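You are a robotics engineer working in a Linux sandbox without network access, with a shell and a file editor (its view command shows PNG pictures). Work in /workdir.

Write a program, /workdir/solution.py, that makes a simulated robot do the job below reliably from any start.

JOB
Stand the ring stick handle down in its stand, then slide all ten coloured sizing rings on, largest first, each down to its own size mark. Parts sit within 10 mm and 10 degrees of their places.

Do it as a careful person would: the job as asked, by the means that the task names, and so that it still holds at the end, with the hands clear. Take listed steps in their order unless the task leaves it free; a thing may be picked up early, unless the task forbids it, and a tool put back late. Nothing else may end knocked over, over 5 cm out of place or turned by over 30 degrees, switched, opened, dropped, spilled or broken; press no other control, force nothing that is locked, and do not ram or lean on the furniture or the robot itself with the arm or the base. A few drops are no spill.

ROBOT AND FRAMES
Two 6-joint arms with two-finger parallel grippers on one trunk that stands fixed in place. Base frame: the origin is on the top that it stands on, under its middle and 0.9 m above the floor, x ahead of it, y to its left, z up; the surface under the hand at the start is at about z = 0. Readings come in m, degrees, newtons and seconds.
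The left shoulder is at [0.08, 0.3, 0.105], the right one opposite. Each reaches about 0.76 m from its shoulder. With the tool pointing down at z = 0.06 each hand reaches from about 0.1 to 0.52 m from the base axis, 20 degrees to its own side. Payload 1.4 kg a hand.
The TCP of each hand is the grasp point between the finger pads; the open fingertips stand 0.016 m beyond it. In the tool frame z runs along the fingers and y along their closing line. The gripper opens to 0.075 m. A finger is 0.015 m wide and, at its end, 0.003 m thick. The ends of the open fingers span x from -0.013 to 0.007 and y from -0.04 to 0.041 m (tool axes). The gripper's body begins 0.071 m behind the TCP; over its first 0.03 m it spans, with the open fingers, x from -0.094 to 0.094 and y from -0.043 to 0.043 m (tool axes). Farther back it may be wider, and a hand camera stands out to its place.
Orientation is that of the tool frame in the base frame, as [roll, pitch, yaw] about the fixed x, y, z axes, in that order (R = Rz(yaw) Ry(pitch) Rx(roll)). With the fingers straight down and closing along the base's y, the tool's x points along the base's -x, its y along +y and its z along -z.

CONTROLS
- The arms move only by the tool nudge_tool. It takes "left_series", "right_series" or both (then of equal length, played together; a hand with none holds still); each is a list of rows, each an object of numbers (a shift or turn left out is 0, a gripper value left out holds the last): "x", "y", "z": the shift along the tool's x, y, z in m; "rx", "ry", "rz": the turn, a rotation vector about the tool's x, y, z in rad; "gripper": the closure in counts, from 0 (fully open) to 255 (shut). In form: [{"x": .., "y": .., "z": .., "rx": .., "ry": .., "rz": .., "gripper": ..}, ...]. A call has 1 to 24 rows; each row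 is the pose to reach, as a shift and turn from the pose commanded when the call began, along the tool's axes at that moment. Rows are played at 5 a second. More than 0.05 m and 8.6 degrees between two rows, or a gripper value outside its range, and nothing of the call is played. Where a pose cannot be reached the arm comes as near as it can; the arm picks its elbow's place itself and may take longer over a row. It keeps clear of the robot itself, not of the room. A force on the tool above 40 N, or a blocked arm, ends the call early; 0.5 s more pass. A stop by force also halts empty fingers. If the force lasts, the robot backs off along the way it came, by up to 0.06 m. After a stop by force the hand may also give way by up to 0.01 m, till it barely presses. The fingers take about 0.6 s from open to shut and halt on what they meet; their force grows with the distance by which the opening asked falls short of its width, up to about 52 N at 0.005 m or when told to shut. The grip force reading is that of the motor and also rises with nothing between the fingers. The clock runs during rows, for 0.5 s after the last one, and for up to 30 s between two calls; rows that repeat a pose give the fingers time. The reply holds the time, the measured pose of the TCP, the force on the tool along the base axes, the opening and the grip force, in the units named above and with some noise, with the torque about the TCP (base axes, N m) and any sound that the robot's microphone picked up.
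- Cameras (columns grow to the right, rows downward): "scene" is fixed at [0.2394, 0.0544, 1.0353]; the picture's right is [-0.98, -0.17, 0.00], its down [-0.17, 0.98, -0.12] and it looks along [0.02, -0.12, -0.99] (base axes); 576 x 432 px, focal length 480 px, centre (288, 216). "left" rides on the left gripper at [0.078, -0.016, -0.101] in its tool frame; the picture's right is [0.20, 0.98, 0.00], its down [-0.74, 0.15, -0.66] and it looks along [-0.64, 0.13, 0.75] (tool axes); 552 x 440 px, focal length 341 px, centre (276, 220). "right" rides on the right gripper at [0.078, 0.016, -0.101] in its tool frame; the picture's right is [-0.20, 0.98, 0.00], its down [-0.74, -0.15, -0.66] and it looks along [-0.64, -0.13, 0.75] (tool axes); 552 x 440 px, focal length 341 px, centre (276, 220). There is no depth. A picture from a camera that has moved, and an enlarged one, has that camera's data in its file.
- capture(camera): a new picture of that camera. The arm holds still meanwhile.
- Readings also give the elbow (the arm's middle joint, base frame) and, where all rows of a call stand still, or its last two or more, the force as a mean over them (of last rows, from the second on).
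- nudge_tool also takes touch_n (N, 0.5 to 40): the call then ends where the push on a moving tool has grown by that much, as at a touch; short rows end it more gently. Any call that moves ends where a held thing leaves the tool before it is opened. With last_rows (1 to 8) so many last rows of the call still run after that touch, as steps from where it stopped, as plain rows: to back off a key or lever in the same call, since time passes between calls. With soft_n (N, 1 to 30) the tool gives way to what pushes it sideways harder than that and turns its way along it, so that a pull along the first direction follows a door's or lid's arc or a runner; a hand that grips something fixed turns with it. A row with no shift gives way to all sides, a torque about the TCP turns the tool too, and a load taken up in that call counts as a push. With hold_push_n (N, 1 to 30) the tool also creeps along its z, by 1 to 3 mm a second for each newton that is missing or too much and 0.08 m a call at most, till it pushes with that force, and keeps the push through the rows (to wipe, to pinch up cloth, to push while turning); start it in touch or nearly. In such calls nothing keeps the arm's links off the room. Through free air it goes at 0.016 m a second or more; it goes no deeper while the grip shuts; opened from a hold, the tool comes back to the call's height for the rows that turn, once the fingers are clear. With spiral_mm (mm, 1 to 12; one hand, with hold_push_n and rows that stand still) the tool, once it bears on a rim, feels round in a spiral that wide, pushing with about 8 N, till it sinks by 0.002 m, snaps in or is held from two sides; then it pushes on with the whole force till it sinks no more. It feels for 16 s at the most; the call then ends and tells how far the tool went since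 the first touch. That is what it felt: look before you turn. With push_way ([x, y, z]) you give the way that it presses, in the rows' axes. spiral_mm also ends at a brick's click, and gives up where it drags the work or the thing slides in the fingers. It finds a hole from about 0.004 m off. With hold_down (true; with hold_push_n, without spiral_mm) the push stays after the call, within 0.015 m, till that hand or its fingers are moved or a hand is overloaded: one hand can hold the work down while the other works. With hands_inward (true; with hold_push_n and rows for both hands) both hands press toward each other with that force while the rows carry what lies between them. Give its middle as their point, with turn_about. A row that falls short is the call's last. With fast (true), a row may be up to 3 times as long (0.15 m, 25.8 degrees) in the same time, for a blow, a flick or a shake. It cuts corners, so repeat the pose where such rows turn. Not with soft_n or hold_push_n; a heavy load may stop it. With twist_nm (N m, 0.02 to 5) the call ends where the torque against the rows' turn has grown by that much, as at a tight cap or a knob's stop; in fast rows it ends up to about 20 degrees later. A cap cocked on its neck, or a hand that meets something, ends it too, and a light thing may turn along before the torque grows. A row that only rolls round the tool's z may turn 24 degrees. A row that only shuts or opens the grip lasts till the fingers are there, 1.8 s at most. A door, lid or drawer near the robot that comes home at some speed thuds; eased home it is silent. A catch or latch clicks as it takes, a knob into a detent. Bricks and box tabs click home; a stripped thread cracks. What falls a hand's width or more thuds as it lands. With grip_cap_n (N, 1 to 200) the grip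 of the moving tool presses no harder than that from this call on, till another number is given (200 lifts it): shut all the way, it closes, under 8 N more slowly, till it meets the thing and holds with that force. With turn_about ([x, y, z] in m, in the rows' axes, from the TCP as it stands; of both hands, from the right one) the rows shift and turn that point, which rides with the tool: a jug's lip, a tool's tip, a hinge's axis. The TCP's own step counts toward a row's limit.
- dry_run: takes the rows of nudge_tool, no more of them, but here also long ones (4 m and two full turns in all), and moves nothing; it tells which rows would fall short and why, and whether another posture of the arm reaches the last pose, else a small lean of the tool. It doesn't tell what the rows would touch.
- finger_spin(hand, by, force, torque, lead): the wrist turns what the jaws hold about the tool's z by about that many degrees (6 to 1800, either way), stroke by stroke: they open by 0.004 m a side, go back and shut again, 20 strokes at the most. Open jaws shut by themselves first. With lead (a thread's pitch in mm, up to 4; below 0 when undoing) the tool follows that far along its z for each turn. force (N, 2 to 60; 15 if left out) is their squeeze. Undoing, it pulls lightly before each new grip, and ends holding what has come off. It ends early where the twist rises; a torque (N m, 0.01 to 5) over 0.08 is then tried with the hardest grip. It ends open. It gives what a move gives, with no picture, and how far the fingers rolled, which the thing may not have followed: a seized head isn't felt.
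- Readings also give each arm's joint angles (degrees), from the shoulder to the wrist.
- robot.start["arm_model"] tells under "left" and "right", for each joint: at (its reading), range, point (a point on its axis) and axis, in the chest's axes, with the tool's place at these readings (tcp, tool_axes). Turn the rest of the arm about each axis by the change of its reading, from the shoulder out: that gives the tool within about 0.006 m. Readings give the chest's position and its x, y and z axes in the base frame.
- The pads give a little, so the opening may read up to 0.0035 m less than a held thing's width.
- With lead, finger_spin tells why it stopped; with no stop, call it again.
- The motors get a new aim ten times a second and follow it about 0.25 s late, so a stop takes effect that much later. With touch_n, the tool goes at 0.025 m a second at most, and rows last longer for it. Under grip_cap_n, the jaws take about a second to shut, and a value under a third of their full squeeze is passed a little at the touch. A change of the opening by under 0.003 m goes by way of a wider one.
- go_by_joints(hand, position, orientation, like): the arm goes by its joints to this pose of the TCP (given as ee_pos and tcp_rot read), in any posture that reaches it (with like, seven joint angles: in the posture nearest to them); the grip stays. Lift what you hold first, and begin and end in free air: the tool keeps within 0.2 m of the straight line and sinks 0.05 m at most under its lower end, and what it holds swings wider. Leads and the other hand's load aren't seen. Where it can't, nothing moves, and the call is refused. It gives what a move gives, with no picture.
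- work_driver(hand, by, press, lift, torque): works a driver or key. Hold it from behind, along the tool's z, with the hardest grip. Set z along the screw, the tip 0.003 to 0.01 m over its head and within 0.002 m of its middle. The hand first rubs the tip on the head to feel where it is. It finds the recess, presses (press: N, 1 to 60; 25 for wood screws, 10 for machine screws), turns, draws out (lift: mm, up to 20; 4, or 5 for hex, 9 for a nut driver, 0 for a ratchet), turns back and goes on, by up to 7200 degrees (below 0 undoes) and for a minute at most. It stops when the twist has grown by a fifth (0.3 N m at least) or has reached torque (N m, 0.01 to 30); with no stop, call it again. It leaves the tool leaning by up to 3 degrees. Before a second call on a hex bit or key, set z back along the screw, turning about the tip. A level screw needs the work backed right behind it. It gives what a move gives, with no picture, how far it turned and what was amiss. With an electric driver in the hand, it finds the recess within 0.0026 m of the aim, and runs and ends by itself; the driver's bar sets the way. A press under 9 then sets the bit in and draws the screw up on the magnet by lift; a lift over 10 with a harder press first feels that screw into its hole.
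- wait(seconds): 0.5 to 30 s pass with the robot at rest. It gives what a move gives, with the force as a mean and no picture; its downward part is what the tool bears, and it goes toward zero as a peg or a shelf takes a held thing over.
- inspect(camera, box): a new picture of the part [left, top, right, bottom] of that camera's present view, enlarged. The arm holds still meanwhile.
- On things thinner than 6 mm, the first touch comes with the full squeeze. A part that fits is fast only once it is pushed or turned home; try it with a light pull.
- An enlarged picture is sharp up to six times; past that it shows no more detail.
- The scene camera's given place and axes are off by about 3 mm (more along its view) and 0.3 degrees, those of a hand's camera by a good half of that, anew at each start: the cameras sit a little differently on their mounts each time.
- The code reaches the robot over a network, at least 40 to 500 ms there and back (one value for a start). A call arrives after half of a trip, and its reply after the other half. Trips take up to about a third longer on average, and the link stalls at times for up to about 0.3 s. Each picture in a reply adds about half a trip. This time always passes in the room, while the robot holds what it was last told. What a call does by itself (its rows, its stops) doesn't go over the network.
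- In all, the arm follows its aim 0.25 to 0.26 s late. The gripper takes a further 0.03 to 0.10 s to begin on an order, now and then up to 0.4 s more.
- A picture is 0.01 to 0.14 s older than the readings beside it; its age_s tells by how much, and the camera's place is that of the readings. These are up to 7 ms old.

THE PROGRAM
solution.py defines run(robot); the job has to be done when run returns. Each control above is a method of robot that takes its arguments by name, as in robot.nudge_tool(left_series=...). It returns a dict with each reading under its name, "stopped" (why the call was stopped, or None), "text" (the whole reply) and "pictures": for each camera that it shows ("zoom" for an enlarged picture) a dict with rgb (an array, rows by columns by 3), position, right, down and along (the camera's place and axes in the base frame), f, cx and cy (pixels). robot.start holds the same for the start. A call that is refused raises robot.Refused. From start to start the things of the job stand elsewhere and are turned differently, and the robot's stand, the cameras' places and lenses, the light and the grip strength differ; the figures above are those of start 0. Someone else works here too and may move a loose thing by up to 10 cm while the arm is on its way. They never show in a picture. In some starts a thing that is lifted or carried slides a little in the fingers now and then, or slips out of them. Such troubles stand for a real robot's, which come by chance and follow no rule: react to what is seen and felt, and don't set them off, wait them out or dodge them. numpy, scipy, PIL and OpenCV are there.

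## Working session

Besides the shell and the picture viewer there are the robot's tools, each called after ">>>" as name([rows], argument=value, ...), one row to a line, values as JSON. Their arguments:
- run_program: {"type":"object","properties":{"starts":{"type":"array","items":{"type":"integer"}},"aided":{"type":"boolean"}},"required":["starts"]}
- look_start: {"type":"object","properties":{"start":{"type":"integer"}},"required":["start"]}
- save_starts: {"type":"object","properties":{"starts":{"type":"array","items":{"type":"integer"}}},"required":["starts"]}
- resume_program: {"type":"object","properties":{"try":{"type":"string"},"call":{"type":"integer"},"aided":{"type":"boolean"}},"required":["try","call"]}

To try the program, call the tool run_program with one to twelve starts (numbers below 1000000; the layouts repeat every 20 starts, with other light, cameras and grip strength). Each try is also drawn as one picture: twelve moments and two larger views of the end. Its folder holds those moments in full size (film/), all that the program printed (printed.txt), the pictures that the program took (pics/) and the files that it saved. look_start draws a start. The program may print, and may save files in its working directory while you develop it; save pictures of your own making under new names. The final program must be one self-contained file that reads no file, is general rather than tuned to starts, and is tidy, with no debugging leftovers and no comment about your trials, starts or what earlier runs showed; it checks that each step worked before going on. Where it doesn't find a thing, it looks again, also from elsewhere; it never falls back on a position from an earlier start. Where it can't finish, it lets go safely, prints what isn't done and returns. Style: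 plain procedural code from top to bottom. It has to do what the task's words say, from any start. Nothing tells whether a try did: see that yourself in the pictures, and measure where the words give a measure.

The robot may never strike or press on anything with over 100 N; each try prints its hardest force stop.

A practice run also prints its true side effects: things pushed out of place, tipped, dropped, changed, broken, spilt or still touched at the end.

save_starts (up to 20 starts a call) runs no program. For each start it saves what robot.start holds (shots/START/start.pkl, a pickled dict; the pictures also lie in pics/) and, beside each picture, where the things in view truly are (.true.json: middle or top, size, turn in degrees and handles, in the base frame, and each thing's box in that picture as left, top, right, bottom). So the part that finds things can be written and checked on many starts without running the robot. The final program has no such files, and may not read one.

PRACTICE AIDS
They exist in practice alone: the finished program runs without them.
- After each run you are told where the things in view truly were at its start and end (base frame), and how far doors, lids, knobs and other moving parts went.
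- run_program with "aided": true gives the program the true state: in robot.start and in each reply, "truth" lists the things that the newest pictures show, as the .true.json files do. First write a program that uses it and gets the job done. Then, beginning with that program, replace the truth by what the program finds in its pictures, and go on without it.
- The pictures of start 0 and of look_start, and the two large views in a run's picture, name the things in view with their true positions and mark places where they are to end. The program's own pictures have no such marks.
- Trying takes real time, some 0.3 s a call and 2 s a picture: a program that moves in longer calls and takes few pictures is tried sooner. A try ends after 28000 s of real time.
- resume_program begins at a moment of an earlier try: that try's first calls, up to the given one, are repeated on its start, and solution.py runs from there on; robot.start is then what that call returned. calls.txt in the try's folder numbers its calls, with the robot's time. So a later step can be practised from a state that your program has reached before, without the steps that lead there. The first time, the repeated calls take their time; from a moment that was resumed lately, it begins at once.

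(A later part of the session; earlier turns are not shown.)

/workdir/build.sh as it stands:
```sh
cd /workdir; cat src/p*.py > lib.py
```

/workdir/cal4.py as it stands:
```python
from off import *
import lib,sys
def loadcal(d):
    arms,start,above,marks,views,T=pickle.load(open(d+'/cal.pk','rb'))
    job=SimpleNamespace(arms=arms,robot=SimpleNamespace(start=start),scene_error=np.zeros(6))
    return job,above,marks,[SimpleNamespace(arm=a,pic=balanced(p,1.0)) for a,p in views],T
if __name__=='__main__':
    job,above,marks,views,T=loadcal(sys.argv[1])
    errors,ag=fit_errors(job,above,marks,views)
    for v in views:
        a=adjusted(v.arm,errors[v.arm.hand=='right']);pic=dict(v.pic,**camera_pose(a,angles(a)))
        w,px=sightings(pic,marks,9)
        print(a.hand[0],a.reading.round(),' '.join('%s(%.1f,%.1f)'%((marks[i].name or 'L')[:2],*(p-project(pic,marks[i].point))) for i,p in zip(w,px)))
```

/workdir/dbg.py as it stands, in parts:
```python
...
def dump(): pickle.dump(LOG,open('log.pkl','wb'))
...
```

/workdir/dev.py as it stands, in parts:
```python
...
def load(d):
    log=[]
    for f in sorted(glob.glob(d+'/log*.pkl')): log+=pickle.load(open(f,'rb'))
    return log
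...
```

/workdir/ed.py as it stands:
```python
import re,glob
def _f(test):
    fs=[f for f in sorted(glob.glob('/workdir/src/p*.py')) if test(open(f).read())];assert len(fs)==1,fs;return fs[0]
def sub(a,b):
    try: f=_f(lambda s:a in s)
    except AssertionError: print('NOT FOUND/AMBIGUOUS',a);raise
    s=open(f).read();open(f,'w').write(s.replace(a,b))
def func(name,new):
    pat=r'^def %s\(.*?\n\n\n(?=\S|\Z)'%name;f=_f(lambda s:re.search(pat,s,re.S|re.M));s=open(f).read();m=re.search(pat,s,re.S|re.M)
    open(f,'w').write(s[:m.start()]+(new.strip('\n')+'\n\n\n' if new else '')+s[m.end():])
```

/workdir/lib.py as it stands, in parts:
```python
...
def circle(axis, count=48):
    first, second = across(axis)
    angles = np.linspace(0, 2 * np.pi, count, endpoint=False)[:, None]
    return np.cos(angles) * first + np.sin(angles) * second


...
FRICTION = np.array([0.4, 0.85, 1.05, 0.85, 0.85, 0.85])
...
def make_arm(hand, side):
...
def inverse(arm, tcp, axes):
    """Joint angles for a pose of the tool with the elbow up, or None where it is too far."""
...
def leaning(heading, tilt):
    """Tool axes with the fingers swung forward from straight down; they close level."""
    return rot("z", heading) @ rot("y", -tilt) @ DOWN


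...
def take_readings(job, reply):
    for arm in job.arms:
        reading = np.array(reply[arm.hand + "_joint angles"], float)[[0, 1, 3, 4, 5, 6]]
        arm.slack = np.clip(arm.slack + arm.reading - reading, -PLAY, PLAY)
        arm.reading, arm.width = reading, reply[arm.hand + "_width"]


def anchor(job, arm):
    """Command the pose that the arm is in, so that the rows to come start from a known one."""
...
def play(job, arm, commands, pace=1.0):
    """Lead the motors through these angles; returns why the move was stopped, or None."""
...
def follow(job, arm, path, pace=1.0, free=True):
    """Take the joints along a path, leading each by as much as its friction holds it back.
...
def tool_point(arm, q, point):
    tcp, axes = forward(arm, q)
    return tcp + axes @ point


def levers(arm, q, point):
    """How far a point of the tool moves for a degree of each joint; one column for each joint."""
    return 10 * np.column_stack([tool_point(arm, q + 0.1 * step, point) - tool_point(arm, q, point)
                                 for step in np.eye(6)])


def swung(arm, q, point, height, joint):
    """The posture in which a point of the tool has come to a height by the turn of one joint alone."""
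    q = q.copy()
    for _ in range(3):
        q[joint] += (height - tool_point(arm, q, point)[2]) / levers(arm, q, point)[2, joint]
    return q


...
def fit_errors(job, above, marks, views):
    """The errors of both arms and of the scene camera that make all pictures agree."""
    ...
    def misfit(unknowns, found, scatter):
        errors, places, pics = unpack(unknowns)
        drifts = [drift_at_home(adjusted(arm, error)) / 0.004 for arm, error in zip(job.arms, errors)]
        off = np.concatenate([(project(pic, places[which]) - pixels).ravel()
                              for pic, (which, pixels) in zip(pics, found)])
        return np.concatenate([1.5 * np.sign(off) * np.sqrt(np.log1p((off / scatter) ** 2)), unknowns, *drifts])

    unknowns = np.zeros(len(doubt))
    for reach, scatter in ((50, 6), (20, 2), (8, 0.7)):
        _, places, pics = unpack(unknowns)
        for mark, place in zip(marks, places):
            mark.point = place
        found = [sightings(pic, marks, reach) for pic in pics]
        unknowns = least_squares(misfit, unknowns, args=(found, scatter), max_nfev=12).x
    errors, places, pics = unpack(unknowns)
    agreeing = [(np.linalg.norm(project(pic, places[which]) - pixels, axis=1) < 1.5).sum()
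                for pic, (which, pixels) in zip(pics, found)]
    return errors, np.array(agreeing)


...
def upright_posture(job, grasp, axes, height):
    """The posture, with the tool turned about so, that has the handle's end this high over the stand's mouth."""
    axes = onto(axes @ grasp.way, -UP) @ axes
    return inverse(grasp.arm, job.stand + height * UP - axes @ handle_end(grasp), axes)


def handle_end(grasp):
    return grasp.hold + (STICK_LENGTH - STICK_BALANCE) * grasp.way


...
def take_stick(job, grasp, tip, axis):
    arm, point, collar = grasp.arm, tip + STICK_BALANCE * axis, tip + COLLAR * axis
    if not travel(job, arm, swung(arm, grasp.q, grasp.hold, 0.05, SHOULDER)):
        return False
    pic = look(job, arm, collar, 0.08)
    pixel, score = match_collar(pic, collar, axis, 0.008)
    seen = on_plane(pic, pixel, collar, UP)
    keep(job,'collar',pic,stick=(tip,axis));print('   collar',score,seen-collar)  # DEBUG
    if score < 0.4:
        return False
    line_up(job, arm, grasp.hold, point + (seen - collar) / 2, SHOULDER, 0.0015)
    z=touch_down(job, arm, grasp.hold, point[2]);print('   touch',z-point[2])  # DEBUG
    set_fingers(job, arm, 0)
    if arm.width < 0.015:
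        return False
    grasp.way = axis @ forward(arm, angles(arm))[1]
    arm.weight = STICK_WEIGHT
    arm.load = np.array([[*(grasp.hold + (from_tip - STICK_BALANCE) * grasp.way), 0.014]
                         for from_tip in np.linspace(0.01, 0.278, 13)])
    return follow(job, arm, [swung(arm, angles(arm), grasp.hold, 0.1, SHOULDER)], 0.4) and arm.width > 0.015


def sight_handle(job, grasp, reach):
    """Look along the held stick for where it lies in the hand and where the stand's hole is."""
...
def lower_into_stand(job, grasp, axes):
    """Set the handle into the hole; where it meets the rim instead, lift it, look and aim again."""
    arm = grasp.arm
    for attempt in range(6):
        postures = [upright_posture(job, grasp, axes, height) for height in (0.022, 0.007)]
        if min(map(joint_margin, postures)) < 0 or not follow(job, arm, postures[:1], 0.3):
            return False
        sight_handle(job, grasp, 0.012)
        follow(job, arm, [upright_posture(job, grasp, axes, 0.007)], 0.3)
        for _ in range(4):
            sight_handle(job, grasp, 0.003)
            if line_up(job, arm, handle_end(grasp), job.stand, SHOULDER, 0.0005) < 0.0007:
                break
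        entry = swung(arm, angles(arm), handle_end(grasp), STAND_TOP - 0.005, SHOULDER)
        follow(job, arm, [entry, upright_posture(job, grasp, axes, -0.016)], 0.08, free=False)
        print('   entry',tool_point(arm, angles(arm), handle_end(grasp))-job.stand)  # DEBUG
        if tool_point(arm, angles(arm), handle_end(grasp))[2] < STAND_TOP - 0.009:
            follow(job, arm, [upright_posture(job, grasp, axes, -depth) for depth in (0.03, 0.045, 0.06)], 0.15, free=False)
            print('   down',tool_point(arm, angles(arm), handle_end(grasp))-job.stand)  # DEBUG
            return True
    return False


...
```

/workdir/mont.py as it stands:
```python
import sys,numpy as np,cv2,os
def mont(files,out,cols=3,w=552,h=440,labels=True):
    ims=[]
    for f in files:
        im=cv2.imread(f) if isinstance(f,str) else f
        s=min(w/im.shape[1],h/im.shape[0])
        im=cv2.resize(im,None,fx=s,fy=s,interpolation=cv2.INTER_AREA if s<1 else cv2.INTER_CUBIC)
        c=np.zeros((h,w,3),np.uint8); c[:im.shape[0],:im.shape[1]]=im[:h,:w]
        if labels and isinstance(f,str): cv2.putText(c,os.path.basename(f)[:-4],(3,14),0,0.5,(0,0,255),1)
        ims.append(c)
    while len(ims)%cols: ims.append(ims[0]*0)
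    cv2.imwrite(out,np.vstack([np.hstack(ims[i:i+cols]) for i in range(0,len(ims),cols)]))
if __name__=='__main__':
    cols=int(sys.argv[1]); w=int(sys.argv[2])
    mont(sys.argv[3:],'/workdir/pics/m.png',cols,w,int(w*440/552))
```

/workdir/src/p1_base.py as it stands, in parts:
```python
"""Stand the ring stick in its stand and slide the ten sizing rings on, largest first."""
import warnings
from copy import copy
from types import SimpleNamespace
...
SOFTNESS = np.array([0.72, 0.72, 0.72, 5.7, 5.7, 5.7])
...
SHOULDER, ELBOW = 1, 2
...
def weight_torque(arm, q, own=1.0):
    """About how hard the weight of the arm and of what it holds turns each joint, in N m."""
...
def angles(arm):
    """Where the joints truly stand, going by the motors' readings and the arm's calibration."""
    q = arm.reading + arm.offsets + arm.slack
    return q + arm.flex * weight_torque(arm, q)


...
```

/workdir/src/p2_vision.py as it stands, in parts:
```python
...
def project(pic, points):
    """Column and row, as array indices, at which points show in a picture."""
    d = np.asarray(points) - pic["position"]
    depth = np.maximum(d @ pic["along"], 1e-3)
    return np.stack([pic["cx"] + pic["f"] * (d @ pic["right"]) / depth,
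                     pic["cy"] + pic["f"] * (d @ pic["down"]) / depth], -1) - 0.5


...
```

```bash
cd /workdir; head -14 runs/012_start0/printed.txt | cut -c1-170; python3 mont.py 4 380 $(ls runs/012_start0/k*.png | sed -n '2,3p') $(ls runs/012_start5/k*.png | sed -n '2,3p'); cat >> dbg.py <<'E'
import builtins
def print(*a,**k):
    with open('out.txt','a') as f: builtins.print(*a,file=f,**k)
E
python3 cal4.py runs/012_start5 | cut -c1-170
```

```text
mount [ 0.0762 -0.015  -0.1003] [-0.  0. -0.]
mount [ 0.0786  0.0148 -0.0994] [-0.  0. -0.]
[ 4  2  8 12  4  8  6  0  4 11  1  5  8  5  3  4  6  2  0  4  5  8  8  7  3  5  6  2]
off [-0.0036  0.0007  0.    ] [0.0005 0.0003 0.    ] [-0.003   0.0009  0.03  ]
   collar 0.704127848148346 [-0.002   0.0007  0.    ]
      line_up [2.5 0.3]
   touch 0.001051927279001736
   handle 0.49 0.67 0.58 [1.6568 0.4268 0.0046] [1.0596 0.4644 0.0021] [-1.9408 -1.2119  0.    ] [0.086, 0.377] 0.08428601104267369
   handle 0.46 0.69 0.57 [-0.17    0.0772  0.0006] [-0.0299 -0.0048  0.0001] [-0.0844  0.095   0.    ] [0.069, 0.36] 0.06791073025703999
      line_up [1.8 1.  1.4 0.2]
   handle 0.47 0.67 0.51 [ 0.0471 -0.0375  0.0002] [ 0.0072  0.0368 -0.0001] [-0.1523 -1.4179  0.    ] [0.069, 0.36] 0.06793168837275584
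      line_up [1.6 1.5 2.9 2.  1.8 1.9 1.3 0.8]
   handle 0.48 0.64 0.44 [-0.0027  0.0105 -0.0001] [-0.004   0.0366 -0.0002] [-0.1617 -1.4759  0.    ] [0.069, 0.36] 0.06805399448356646
      line_up [1.9 1.7 1.4 1.4 1.4 1.1 1.1 1.1]
l [ 54.  13.  94.  80. 114. -75.] ye(-1.8,-0.7) bl(-3.2,-1.1) te(-2.7,-1.7) gr(-2.9,0.1) wh(-2.5,-2.3)
l [ 63.  -8.  71.  81. 101. -72.] pi(-1.6,-0.4) gr(-2.9,-0.4) L(-2.3,-0.1) L(-2.0,-0.2) L(-1.8,-0.3)
l [  1.  -9. 108.  59.  54. -72.] te(-0.2,-1.9) or(-1.8,-1.2) pu(-2.5,-0.3) wh(-0.9,-1.7)
l [ 62.  26.  73.  66.  68. -59.] pi(-4.2,-1.8) L(-4.7,-1.8) L(-3.8,-1.2) L(-3.1,-0.8) L(-2.6,-0.5)
l [ 24. -29. 110.  80.  79. -57.] ye(-0.1,-3.2) bl(-0.6,-1.8) te(0.4,-1.5) or(-0.6,-1.4) pu(-0.6,-0.4) re(-0.3,-2.4) gr(-1.9,-0.9) wh(0.1,-1.0) L(-2.3,-2.5) L(-2.1,-1.1)
l [ 44.  17.  85.  58.  66. -49.] pi(-2.7,-2.2) L(-3.7,-2.6) L(-2.9,-1.8) L(-2.3,-1.2)
l [  7.  -8. 112.  81.  87. -47.] ye(0.9,-2.5) te(0.4,-0.3) or(-0.4,-1.2) wh(0.2,-0.6) L(0.1,-4.8) L(-0.8,-4.2)
l [-20. -12. 108.  82.  76. -22.] ye(3.6,-1.1) te(0.7,-0.4) wh(1.3,0.1) bl(4.3,-0.0)
l [ 60. -10.  99.  68.  87.  13.] pi(-0.4,-1.6) bl(2.0,-3.4) te(1.8,-0.9) or(1.0,-1.4) pu(0.8,-0.9) gr(0.7,-2.8) wh(2.6,-1.2) L(-0.7,-2.6) L(-0.8,-1.9) L(-0.8,-1.5) L(-0.
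l [ 39. -24. 116.  30.  75.  46.] te(2.0,-1.9) or(3.7,-4.0)
l [ 34. -27. 108.  81.  59.  49.] pi(2.5,-1.3) bl(2.2,0.2) te(0.6,-0.4) or(1.6,-0.5) pu(1.1,-0.2) gr(2.3,-0.6) wh(1.3,0.6) L(4.1,0.9) L(3.8,0.3) L(3.7,-0.2) L(3.3,-1.2) L
l [ 70. -24. 116.  78. 117.  54.] ye(2.6,-1.7) bl(2.4,-1.2) or(2.0,-1.2) pu(1.7,-0.3) re(3.3,-1.1) gr(1.4,-2.0)
l [ -5. -18. 111.  74.  60.  56.] ye(2.3,1.3) te(1.0,0.9) re(1.5,3.0) wh(0.7,1.8)
l [ 54.  10. 101.  42.  56.  78.] pi(2.7,0.4) L(4.6,-0.3) L(3.9,-0.2) L(3.1,-0.2) L(2.6,-0.1) L(2.2,-0.0)
r [ 13. -20.  96.  82.  66. -64.] ye(2.0,0.6) or(2.6,1.0) pu(2.4,2.6) gr(2.6,2.8) L(1.9,0.6) L(2.0,0.6) L(2.0,0.7)
r [ 27.  -8. 101.  79.  52. -63.] ye(-1.3,-0.7) bl(-0.3,0.9) te(-0.9,0.5) pu(-0.7,0.2) re(-0.3,0.7) gr(0.1,1.6) L(-1.3,-0.2) L(-1.2,-0.2) L(-1.2,-0.3)
r [ 62.  -5. 107.  41.  79. -59.] re(0.4,4.2) L(0.1,1.3) L(0.1,1.4) L(0.1,1.7) L(0.0,1.9) L(-0.1,2.4)
r [ 57.  -7. 111.  76.  78. -54.] pi(3.3,4.0) ye(2.4,0.5) L(1.3,0.9) L(1.3,1.0) L(1.3,1.0) L(1.5,2.3) L(1.7,3.4)
r [ 55. -26.  78.  77. 119. -52.] ye(2.7,1.9)
r [ 56.  38.  50.  79.  69. -40.] ye(0.8,0.1) L(0.0,1.8) L(0.2,2.0) L(0.3,2.3)
r [ -5. -24. 115.  80.  75. -37.] pi(1.5,0.7) pu(1.8,2.1)
r [ 66.   8.  87.  47.  92. -18.] bl(1.3,2.8) L(1.2,1.7) L(1.5,1.9)
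r [ 29. -16. 109.  78.  66.  19.] pi(1.7,-1.7) ye(0.9,-0.8) bl(2.1,-0.8) or(0.5,-1.1) pu(1.4,-0.2) re(2.7,-0.2) gr(2.6,-1.0) L(2.4,-2.7) L(2.4,-3.3)
r [33. 20. 88. 41. 57. 24.] te(3.5,-2.1)
r [46. 24. 86. 74. 58. 40.] bl(2.5,-2.7) gr(2.6,-3.0) L(2.8,-3.0) L(2.7,-3.1) L(2.7,-3.3) L(2.6,-3.4) L(3.2,-4.0)
r [ 28. -21.  98.  71.  59.  52.] pi(-0.3,-2.6) ye(0.5,-1.9) or(0.1,-1.8) pu(1.1,-2.1) gr(1.0,-3.1) wh(1.8,-1.7)
r [  9.  -2. 113.  79.  64.  69.] pi(-1.4,-3.3) L(-1.8,-4.1) L(-1.8,-3.4) L(-1.8,-3.0)
r [ 53.   3.  92.  68. 105.  79.] te(0.9,-1.3) or(-0.2,-2.6) pu(0.2,-2.5) wh(1.1,-1.3)
```

View /workdir/pics/m.png

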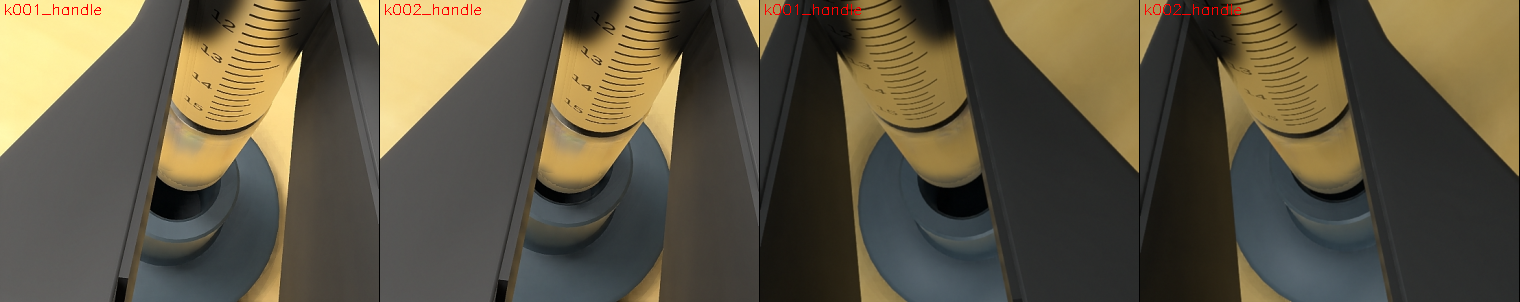

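```bash
cd /workdir; cat > e7.py <<'E'
def run(robot):
    job=SimpleNamespace(robot=robot,arms=[make_arm('left',1),make_arm('right',-1)],stand=None,tip=None,chance=np.random.default_rng(0))
    take_readings(job,robot.start);D=[]
    for arm in job.arms:
        anchor(job,arm);q=inverse(arm,np.array([.42,.3*arm.side,.31]),leaning(0,42));follow(job,arm,[q])
        for n in (1,2,4):
            for i in range(45):
                r=arm.reading;s=np.where(abs(r-q)>1.5,np.sign(q-r),job.chance.choice([-1,1],6))
                a=s*(FRICTION*job.chance.uniform(.5,1.2,6)+job.chance.uniform(0,1,6)*{1:1.6,2:1.1,4:.8}[n])
                play(job,arm,[r]+[r+a]*n+[r+.2*a]);D.append((arm.hand,n,r,a,arm.reading-r))
    pickle.dump(D,open('log.pkl','wb'))
E
cat lib.py dbg.py e7.py > solution.py; cat > t.py <<'E'
from off import *
D=pickle.load(open(sorted(glob.glob('runs/013*'))[0]+'/log.pkl','rb'))
im=np.full((3*250,6*250,3),255,np.uint8)
for k,n in enumerate((1,2,4)):
    for j in range(6):
        for g in range(3): cv2.line(im,(j*250+g*100,k*250),(j*250+g*100,k*250+249),(200,200,200));cv2.line(im,(j*250,k*250+240-g*75),(j*250+249,k*250+240-g*75),(200,200,200))
        for h,m,r,a,d in D:
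            if m==n: cv2.circle(im,(int(j*250+abs(a[j])*100),int(k*250+240-np.sign(a[j])*d[j]*150)),2,{('left',1):(0,0,255),('left',0):(0,160,255),('right',1):(255,0,0),('right',0):(0,160,0)}[h,int(a[j]>0)],-1)
cv2.imwrite('pics/m.png',im)
E
```

```text
(no output)
```

>>> run_program(starts=[0], aided=true)

```text
start 0: the program ran to its end; ended at 421 s after 274 calls; force stops 0; side effects: none; picture: runs/013_start0/film.png
truly, at the start (base frame, m): ring stick stand middle [0.35, 0.085, 0.03], turned -100.0 degrees; ring stick middle [0.487, -0.036, 0.01], turned 90.0 degrees; black sizing ring middle [0.453, 0.231, 0.004], turned 115.0 degrees; blue sizing ring middle [0.45, 0.179, 0.004], turned 158.0 degrees; purple sizing ring middle [0.459, 0.124, 0.004], turned 56.0 degrees; green sizing ring middle [0.21, 0.166, 0.01], turned 33.0 degrees; teal sizing ring middle [0.326, -0.147, 0.004], turned 75.0 degrees; white sizing ring middle [0.311, -0.078, 0.004], turned 143.0 degrees; orange sizing ring middle [0.489, -0.103, 0.004], turned 159.0 degrees; yellow sizing ring middle [0.325, -0.321, 0.004], turned 13.0 degrees; red sizing ring middle [0.301, -0.006, 0.004], turned -164.0 degrees; pink sizing ring middle [0.244, -0.202, 0.01], turned -164.0 degrees; brass wire spool middle [0.502, 0.37, 0.011], turned -90.0 degrees; wire nippers handle middle [0.555, 0.276, 0.007], turned to 20.0 degrees (shut 20.0, open 0.0); wire nippers middle [0.575, 0.245, 0.007], turned -142.0 degrees; wrapped bead ring middle [0.455, 0.487, 0.004], turned -90.0 degrees
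truly, at the end (base frame, m): ring stick stand middle [0.35, 0.085, 0.03], turned -100.0 degrees; ring stick middle [0.487, -0.036, 0.01], turned 90.0 degrees; black sizing ring middle [0.453, 0.231, 0.004], turned 115.0 degrees; blue sizing ring middle [0.45, 0.179, 0.004], turned 158.0 degrees; purple sizing ring middle [0.459, 0.124, 0.004], turned 56.0 degrees; green sizing ring middle [0.21, 0.166, 0.01], turned 33.0 degrees; teal sizing ring middle [0.326, -0.147, 0.004], turned 75.0 degrees; white sizing ring middle [0.311, -0.078, 0.004], turned 143.0 degrees; orange sizing ring middle [0.489, -0.103, 0.004], turned 159.0 degrees; yellow sizing ring middle [0.325, -0.321, 0.004], turned 13.0 degrees; red sizing ring middle [0.301, -0.006, 0.004], turned -164.0 degrees; pink sizing ring middle [0.244, -0.202, 0.01], turned -164.0 degrees; brass wire spool middle [0.502, 0.37, 0.011], turned -90.0 degrees; wire nippers handle middle [0.555, 0.276, 0.007], turned to 20.0 degrees (shut 20.0, open 0.0); wire nippers middle [0.575, 0.245, 0.007], turned -142.0 degrees; stone bead middle [0.507, 0.128, 0.003], turned -94.0 degrees
truly, parts that move: wire nippers handle turns from 20 (shut) to 0 (open) degrees: 20 at the start, 20 to 20 on the way, 20 at the end; chain-nose pliers handle turns from 34 (shut) to 0 (open) degrees: 34 at the start, 34 to 34 on the way, 34 at the end
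```

```bash
cd /workdir; python3 t.py
```

```text
(no output)
```

View /workdir/pics/m.png

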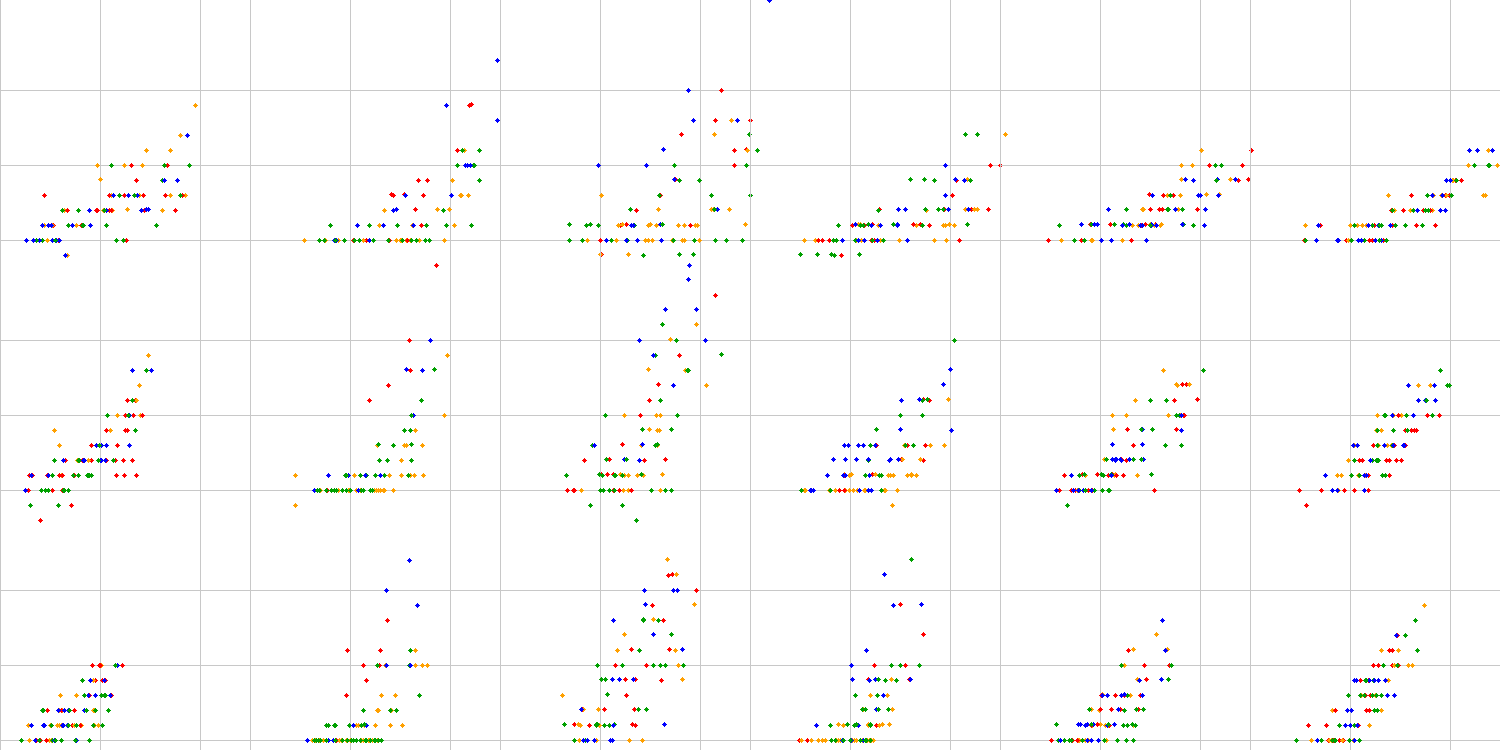

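```bash
cd /workdir; export OMP_NUM_THREADS=1 OPENBLAS_NUM_THREADS=1; python3 - <<'E'
from ed import *
func('line_up','''
def tap(job, arm, change):
    """Move joints by parts of a degree, with a push too short to let them run on."""
    at_rest = arm.reading - SOFTNESS * weight_torque(arm, angles(arm), own=0.0) + arm.lead.mean(0)
    push = np.sign(change) * (1.25 * FRICTION + 2.5 * np.minimum(abs(change), 0.7)) * (abs(change) > 0.05)
    play(job, arm, [at_rest, at_rest + push, at_rest])


def line_up(job, arm, point, target, joint, tolerance):
    """Trim the posture till a swing of one joint will land a point of the tool on the target.

    Joints with friction start and stop at odd moments, so only one of them makes the last stretch.
    Returns by how much the swing would have missed before.
    """
    misses, urge = [], 1.0
    for _ in range(10):
        landed = swung(arm, angles(arm), point, target[2], joint)
        miss = target - tool_point(arm, landed, point)
        misses.append(np.linalg.norm(miss))
        if misses[-1] < tolerance:
            break
        far = misses[-1] > 0.003
        ease = np.array([1, 1, 1, 0.3, 0.3, 0.1] if far else [0.15, 0, 0, 1, 1, 0.7])
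        ease[joint] = 30
        change = ease * (np.linalg.pinv(levers(arm, landed, point) * ease) @ miss)
        if far:
            follow(job, arm, [angles(arm) + change / max(abs(change).max() / 6, 1)])
        else:
            urge = urge * 1.5 if len(misses) > 1 and abs(misses[-1] - misses[-2]) < 0.0001 else 1.0
            tap(job, arm, urge * change * (np.arange(6) != joint))
    print('      line_up',np.round(np.array(misses)*1e3,1))  # DEBUG
    return misses[0]
''')
sub("1.5 * np.sign(off) * np.sqrt(np.log1p((off / scatter) ** 2))","off / scatter / (1 + (off / scatter) ** 2) ** 0.25")
sub("((50, 6), (20, 2), (8, 0.7))","((50, 4), (20, 1), (8, 0.5))")
sub('''        postures = [upright_posture(job, grasp, axes, height) for height in (0.022, 0.007)]
        if min(map(joint_margin, postures)) < 0 or not follow(job, arm, postures[:1], 0.3):
            return False
        sight_handle(job, grasp, 0.012)
        follow(job, arm, [upright_posture(job, grasp, axes, 0.007)], 0.3)
        for _ in range(4):
            sight_handle(job, grasp, 0.003)
            if line_up(job, arm, handle_end(grasp), job.stand, SHOULDER, 0.0005) < 0.0007:''','''        follow(job, arm, [upright_posture(job, grasp, axes, 0.024)], 0.3)
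        sight_handle(job, grasp, 0.012)
        follow(job, arm, [upright_posture(job, grasp, axes, 0.014)], 0.3)
        for _ in range(3):
            sight_handle(job, grasp, 0.003)
            if line_up(job, arm, handle_end(grasp), job.stand, SHOULDER, 0.0004) < 0.001:''')
sub("point + (seen - collar) / 2","point + 0.7 * (seen - collar)")
sub('''    agreeing = [(np''','''    if len(sys.argv)>1 and 'runs' in sys.argv[1]: [print(v.arm.hand[0],v.arm.reading.round(),' '.join('%s(%.1f,%.1f)'%((marks[i].name or 'L')[:2],*(p-project(pic,places[i]))) for i,p in zip(w,px))) for v,pic,(w,px) in zip(views,pics,found)]  # DEBUG
    agreeing = [(np''')
sub("import warnings\n","import sys  # DEBUG\nimport warnings\n")
E
sh build.sh; cat > t.py <<'E'
from cal4 import *
job,above,marks,views,T=loadcal(sys.argv[1]);t=time.time()
print(*fit_errors(job,above,marks,views),time.time()-t)
E
python3 t.py runs/012_start5 | cut -c1-200
```

```text
l [ 54.  13.  94.  80. 114. -75.] ye(1.4,1.2) bl(-0.2,0.3) te(-0.3,-0.3) gr(-0.1,1.0) wh(0.0,-0.8)
l [ 63.  -8.  71.  81. 101. -72.] pi(0.4,-0.4) gr(0.3,0.3) L(0.2,-0.1) L(0.1,-0.3) L(0.1,-0.5)
l [  1.  -9. 108.  59.  54. -72.] te(-0.9,-0.1) or(-0.8,-0.4) pu(-0.9,0.7) wh(-0.6,-0.0)
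l [ 62.  26.  73.  66.  68. -59.] pi(-0.0,-0.1) L(-0.2,-0.1) L(-0.3,-0.1) L(-0.3,-0.0) L(-0.2,0.1)
l [ 24. -29. 110.  80.  79. -57.] ye(0.1,-0.9) bl(0.1,0.2) te(0.3,-0.3) or(-0.2,-0.6) pu(-0.1,0.6) re(0.5,0.5) gr(-0.7,0.4) wh(-0.1,0.4) L(-0.1,0.3) L(-0.7,-0.1)
l [ 44.  17.  85.  58.  66. -49.] pi(0.5,-0.1) L(0.2,-0.5) L(0.3,-0.3) L(0.3,0.0)
l [  7.  -8. 112.  81.  87. -47.] ye(0.3,-0.7) te(-0.3,0.7) or(-0.3,-0.2) wh(-0.3,0.5) L(0.4,-0.1) L(-0.0,-0.3)
l [-20. -12. 108.  82.  76. -22.] ye(1.6,-0.4) te(-0.4,0.0) wh(0.0,0.5) bl(-0.1,0.3)
l [ 60. -10.  99.  68.  87.  13.] pi(-0.5,0.6) bl(-0.7,-0.4) te(0.1,0.0) or(0.1,-0.2) pu(-0.2,0.6) gr(-0.6,0.1) wh(0.5,-0.1) L(-0.4,0.4) L(-0.3,0.4) L(-0.1,0.5) L(-0.1,0.5)
l [ 39. -24. 116.  30.  75.  46.] te(-0.2,-2.5) or(1.1,-3.7)
l [ 34. -27. 108.  81.  59.  49.] pi(0.9,-0.7) bl(0.1,0.0) te(-0.7,-0.7) or(0.4,-0.5) pu(-0.3,-0.2) gr(0.3,-0.4) wh(-0.1,0.3) L(-0.1,0.4) L(0.2,0.2) L(0.3,-0.1) L(1.1,-0.6) L(1.3,-0.8)
l [ 70. -24. 116.  78. 117.  54.] ye(0.5,-0.9) bl(0.1,0.0) or(1.0,-0.5) pu(0.6,0.6) re(0.4,0.2) gr(-0.1,0.1)
l [ -5. -18. 111.  74.  60.  56.] ye(0.5,-0.7) te(-0.4,-0.4) re(-0.8,0.6) wh(-0.8,0.4)
l [ 54.  10. 101.  42.  56.  78.] pi(-0.5,0.5) L(0.1,-0.2) L(0.1,0.1) L(-0.1,0.3) L(-0.3,0.6) L(-0.4,0.8)
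r [ 13. -20.  96.  82.  66. -64.] ye(1.3,-0.0) or(1.2,0.1) pu(1.1,1.7) gr(1.4,1.6) L(1.5,-0.1) L(1.5,-0.2) L(1.5,-0.2)
r [ 27.  -8. 101.  79.  52. -63.] ye(-2.4,-1.3) bl(-1.5,0.2) te(-2.6,0.1) pu(-3.4,-1.2) re(-1.2,0.2) gr(-1.5,0.3) L(-1.8,-0.8) L(-2.0,-0.9)
r [ 62.  -5. 107.  41.  79. -59.] L(0.1,0.3) L(0.1,0.1) L(0.1,0.0) L(0.2,-0.1) L(0.1,-0.5)
r [ 57.  -7. 111.  76.  78. -54.] pi(-0.1,-0.4) ye(0.8,-0.4) L(0.5,0.1) L(0.4,0.1) L(0.2,-0.2) L(-0.2,-0.0) L(-0.5,0.1)
r [ 55. -26.  78.  77. 119. -52.] ye(2.1,0.4)
r [ 56.  38.  50.  79.  69. -40.] ye(-1.8,-2.1) L(-0.4,0.4) L(-0.4,0.1) L(-0.4,-0.4)
r [ -5. -24. 115.  80.  75. -37.] pi(-1.7,1.6) pu(0.1,2.4)
r [ 66.   8.  87.  47.  92. -18.] bl(0.1,2.0) L(-0.1,0.4) L(-0.1,0.2)
r [ 29. -16. 109.  78.  66.  19.] pi(-0.4,0.6) ye(-0.5,0.3) bl(-0.2,1.1) or(-0.7,0.2) pu(0.0,1.3) gr(0.7,0.8) L(0.1,0.1) L(0.0,-0.1)
r [33. 20. 88. 41. 57. 24.] te(2.0,-0.6)
r [46. 24. 86. 74. 58. 40.] bl(0.4,-0.5) gr(0.4,-0.3) L(0.1,-0.7) L(-0.0,-0.7) L(0.0,-0.8) L(0.0,-0.7) L(0.4,-0.2)
r [ 28. -21.  98.  71.  59.  52.] pi(-0.3,0.3) ye(-0.1,0.2) or(-0.2,0.0) pu(0.7,-0.2) gr(0.6,-0.5) wh(1.4,-0.3)
r [  9.  -2. 113.  79.  64.  69.] pi(-0.0,0.0) L(-0.2,-0.3) L(-0.1,-0.2) L(-0.1,0.0)
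r [ 53.   3.  92.  68. 105.  79.] te(-0.2,1.0) or(-0.5,-0.2) pu(-0.1,0.6) wh(-0.5,1.4)
(array([ 0.521,  1.583, -0.421, -3.353,  1.361, -0.116, -0.07 , -0.068,  0.247,  0.526,  0.   , -0.015,  0.005,  0.004, -0.095, -1.078,  0.087, -0.126, -0.131]), array([ 0.148,  1.03 , -2.109, -2.755,
```

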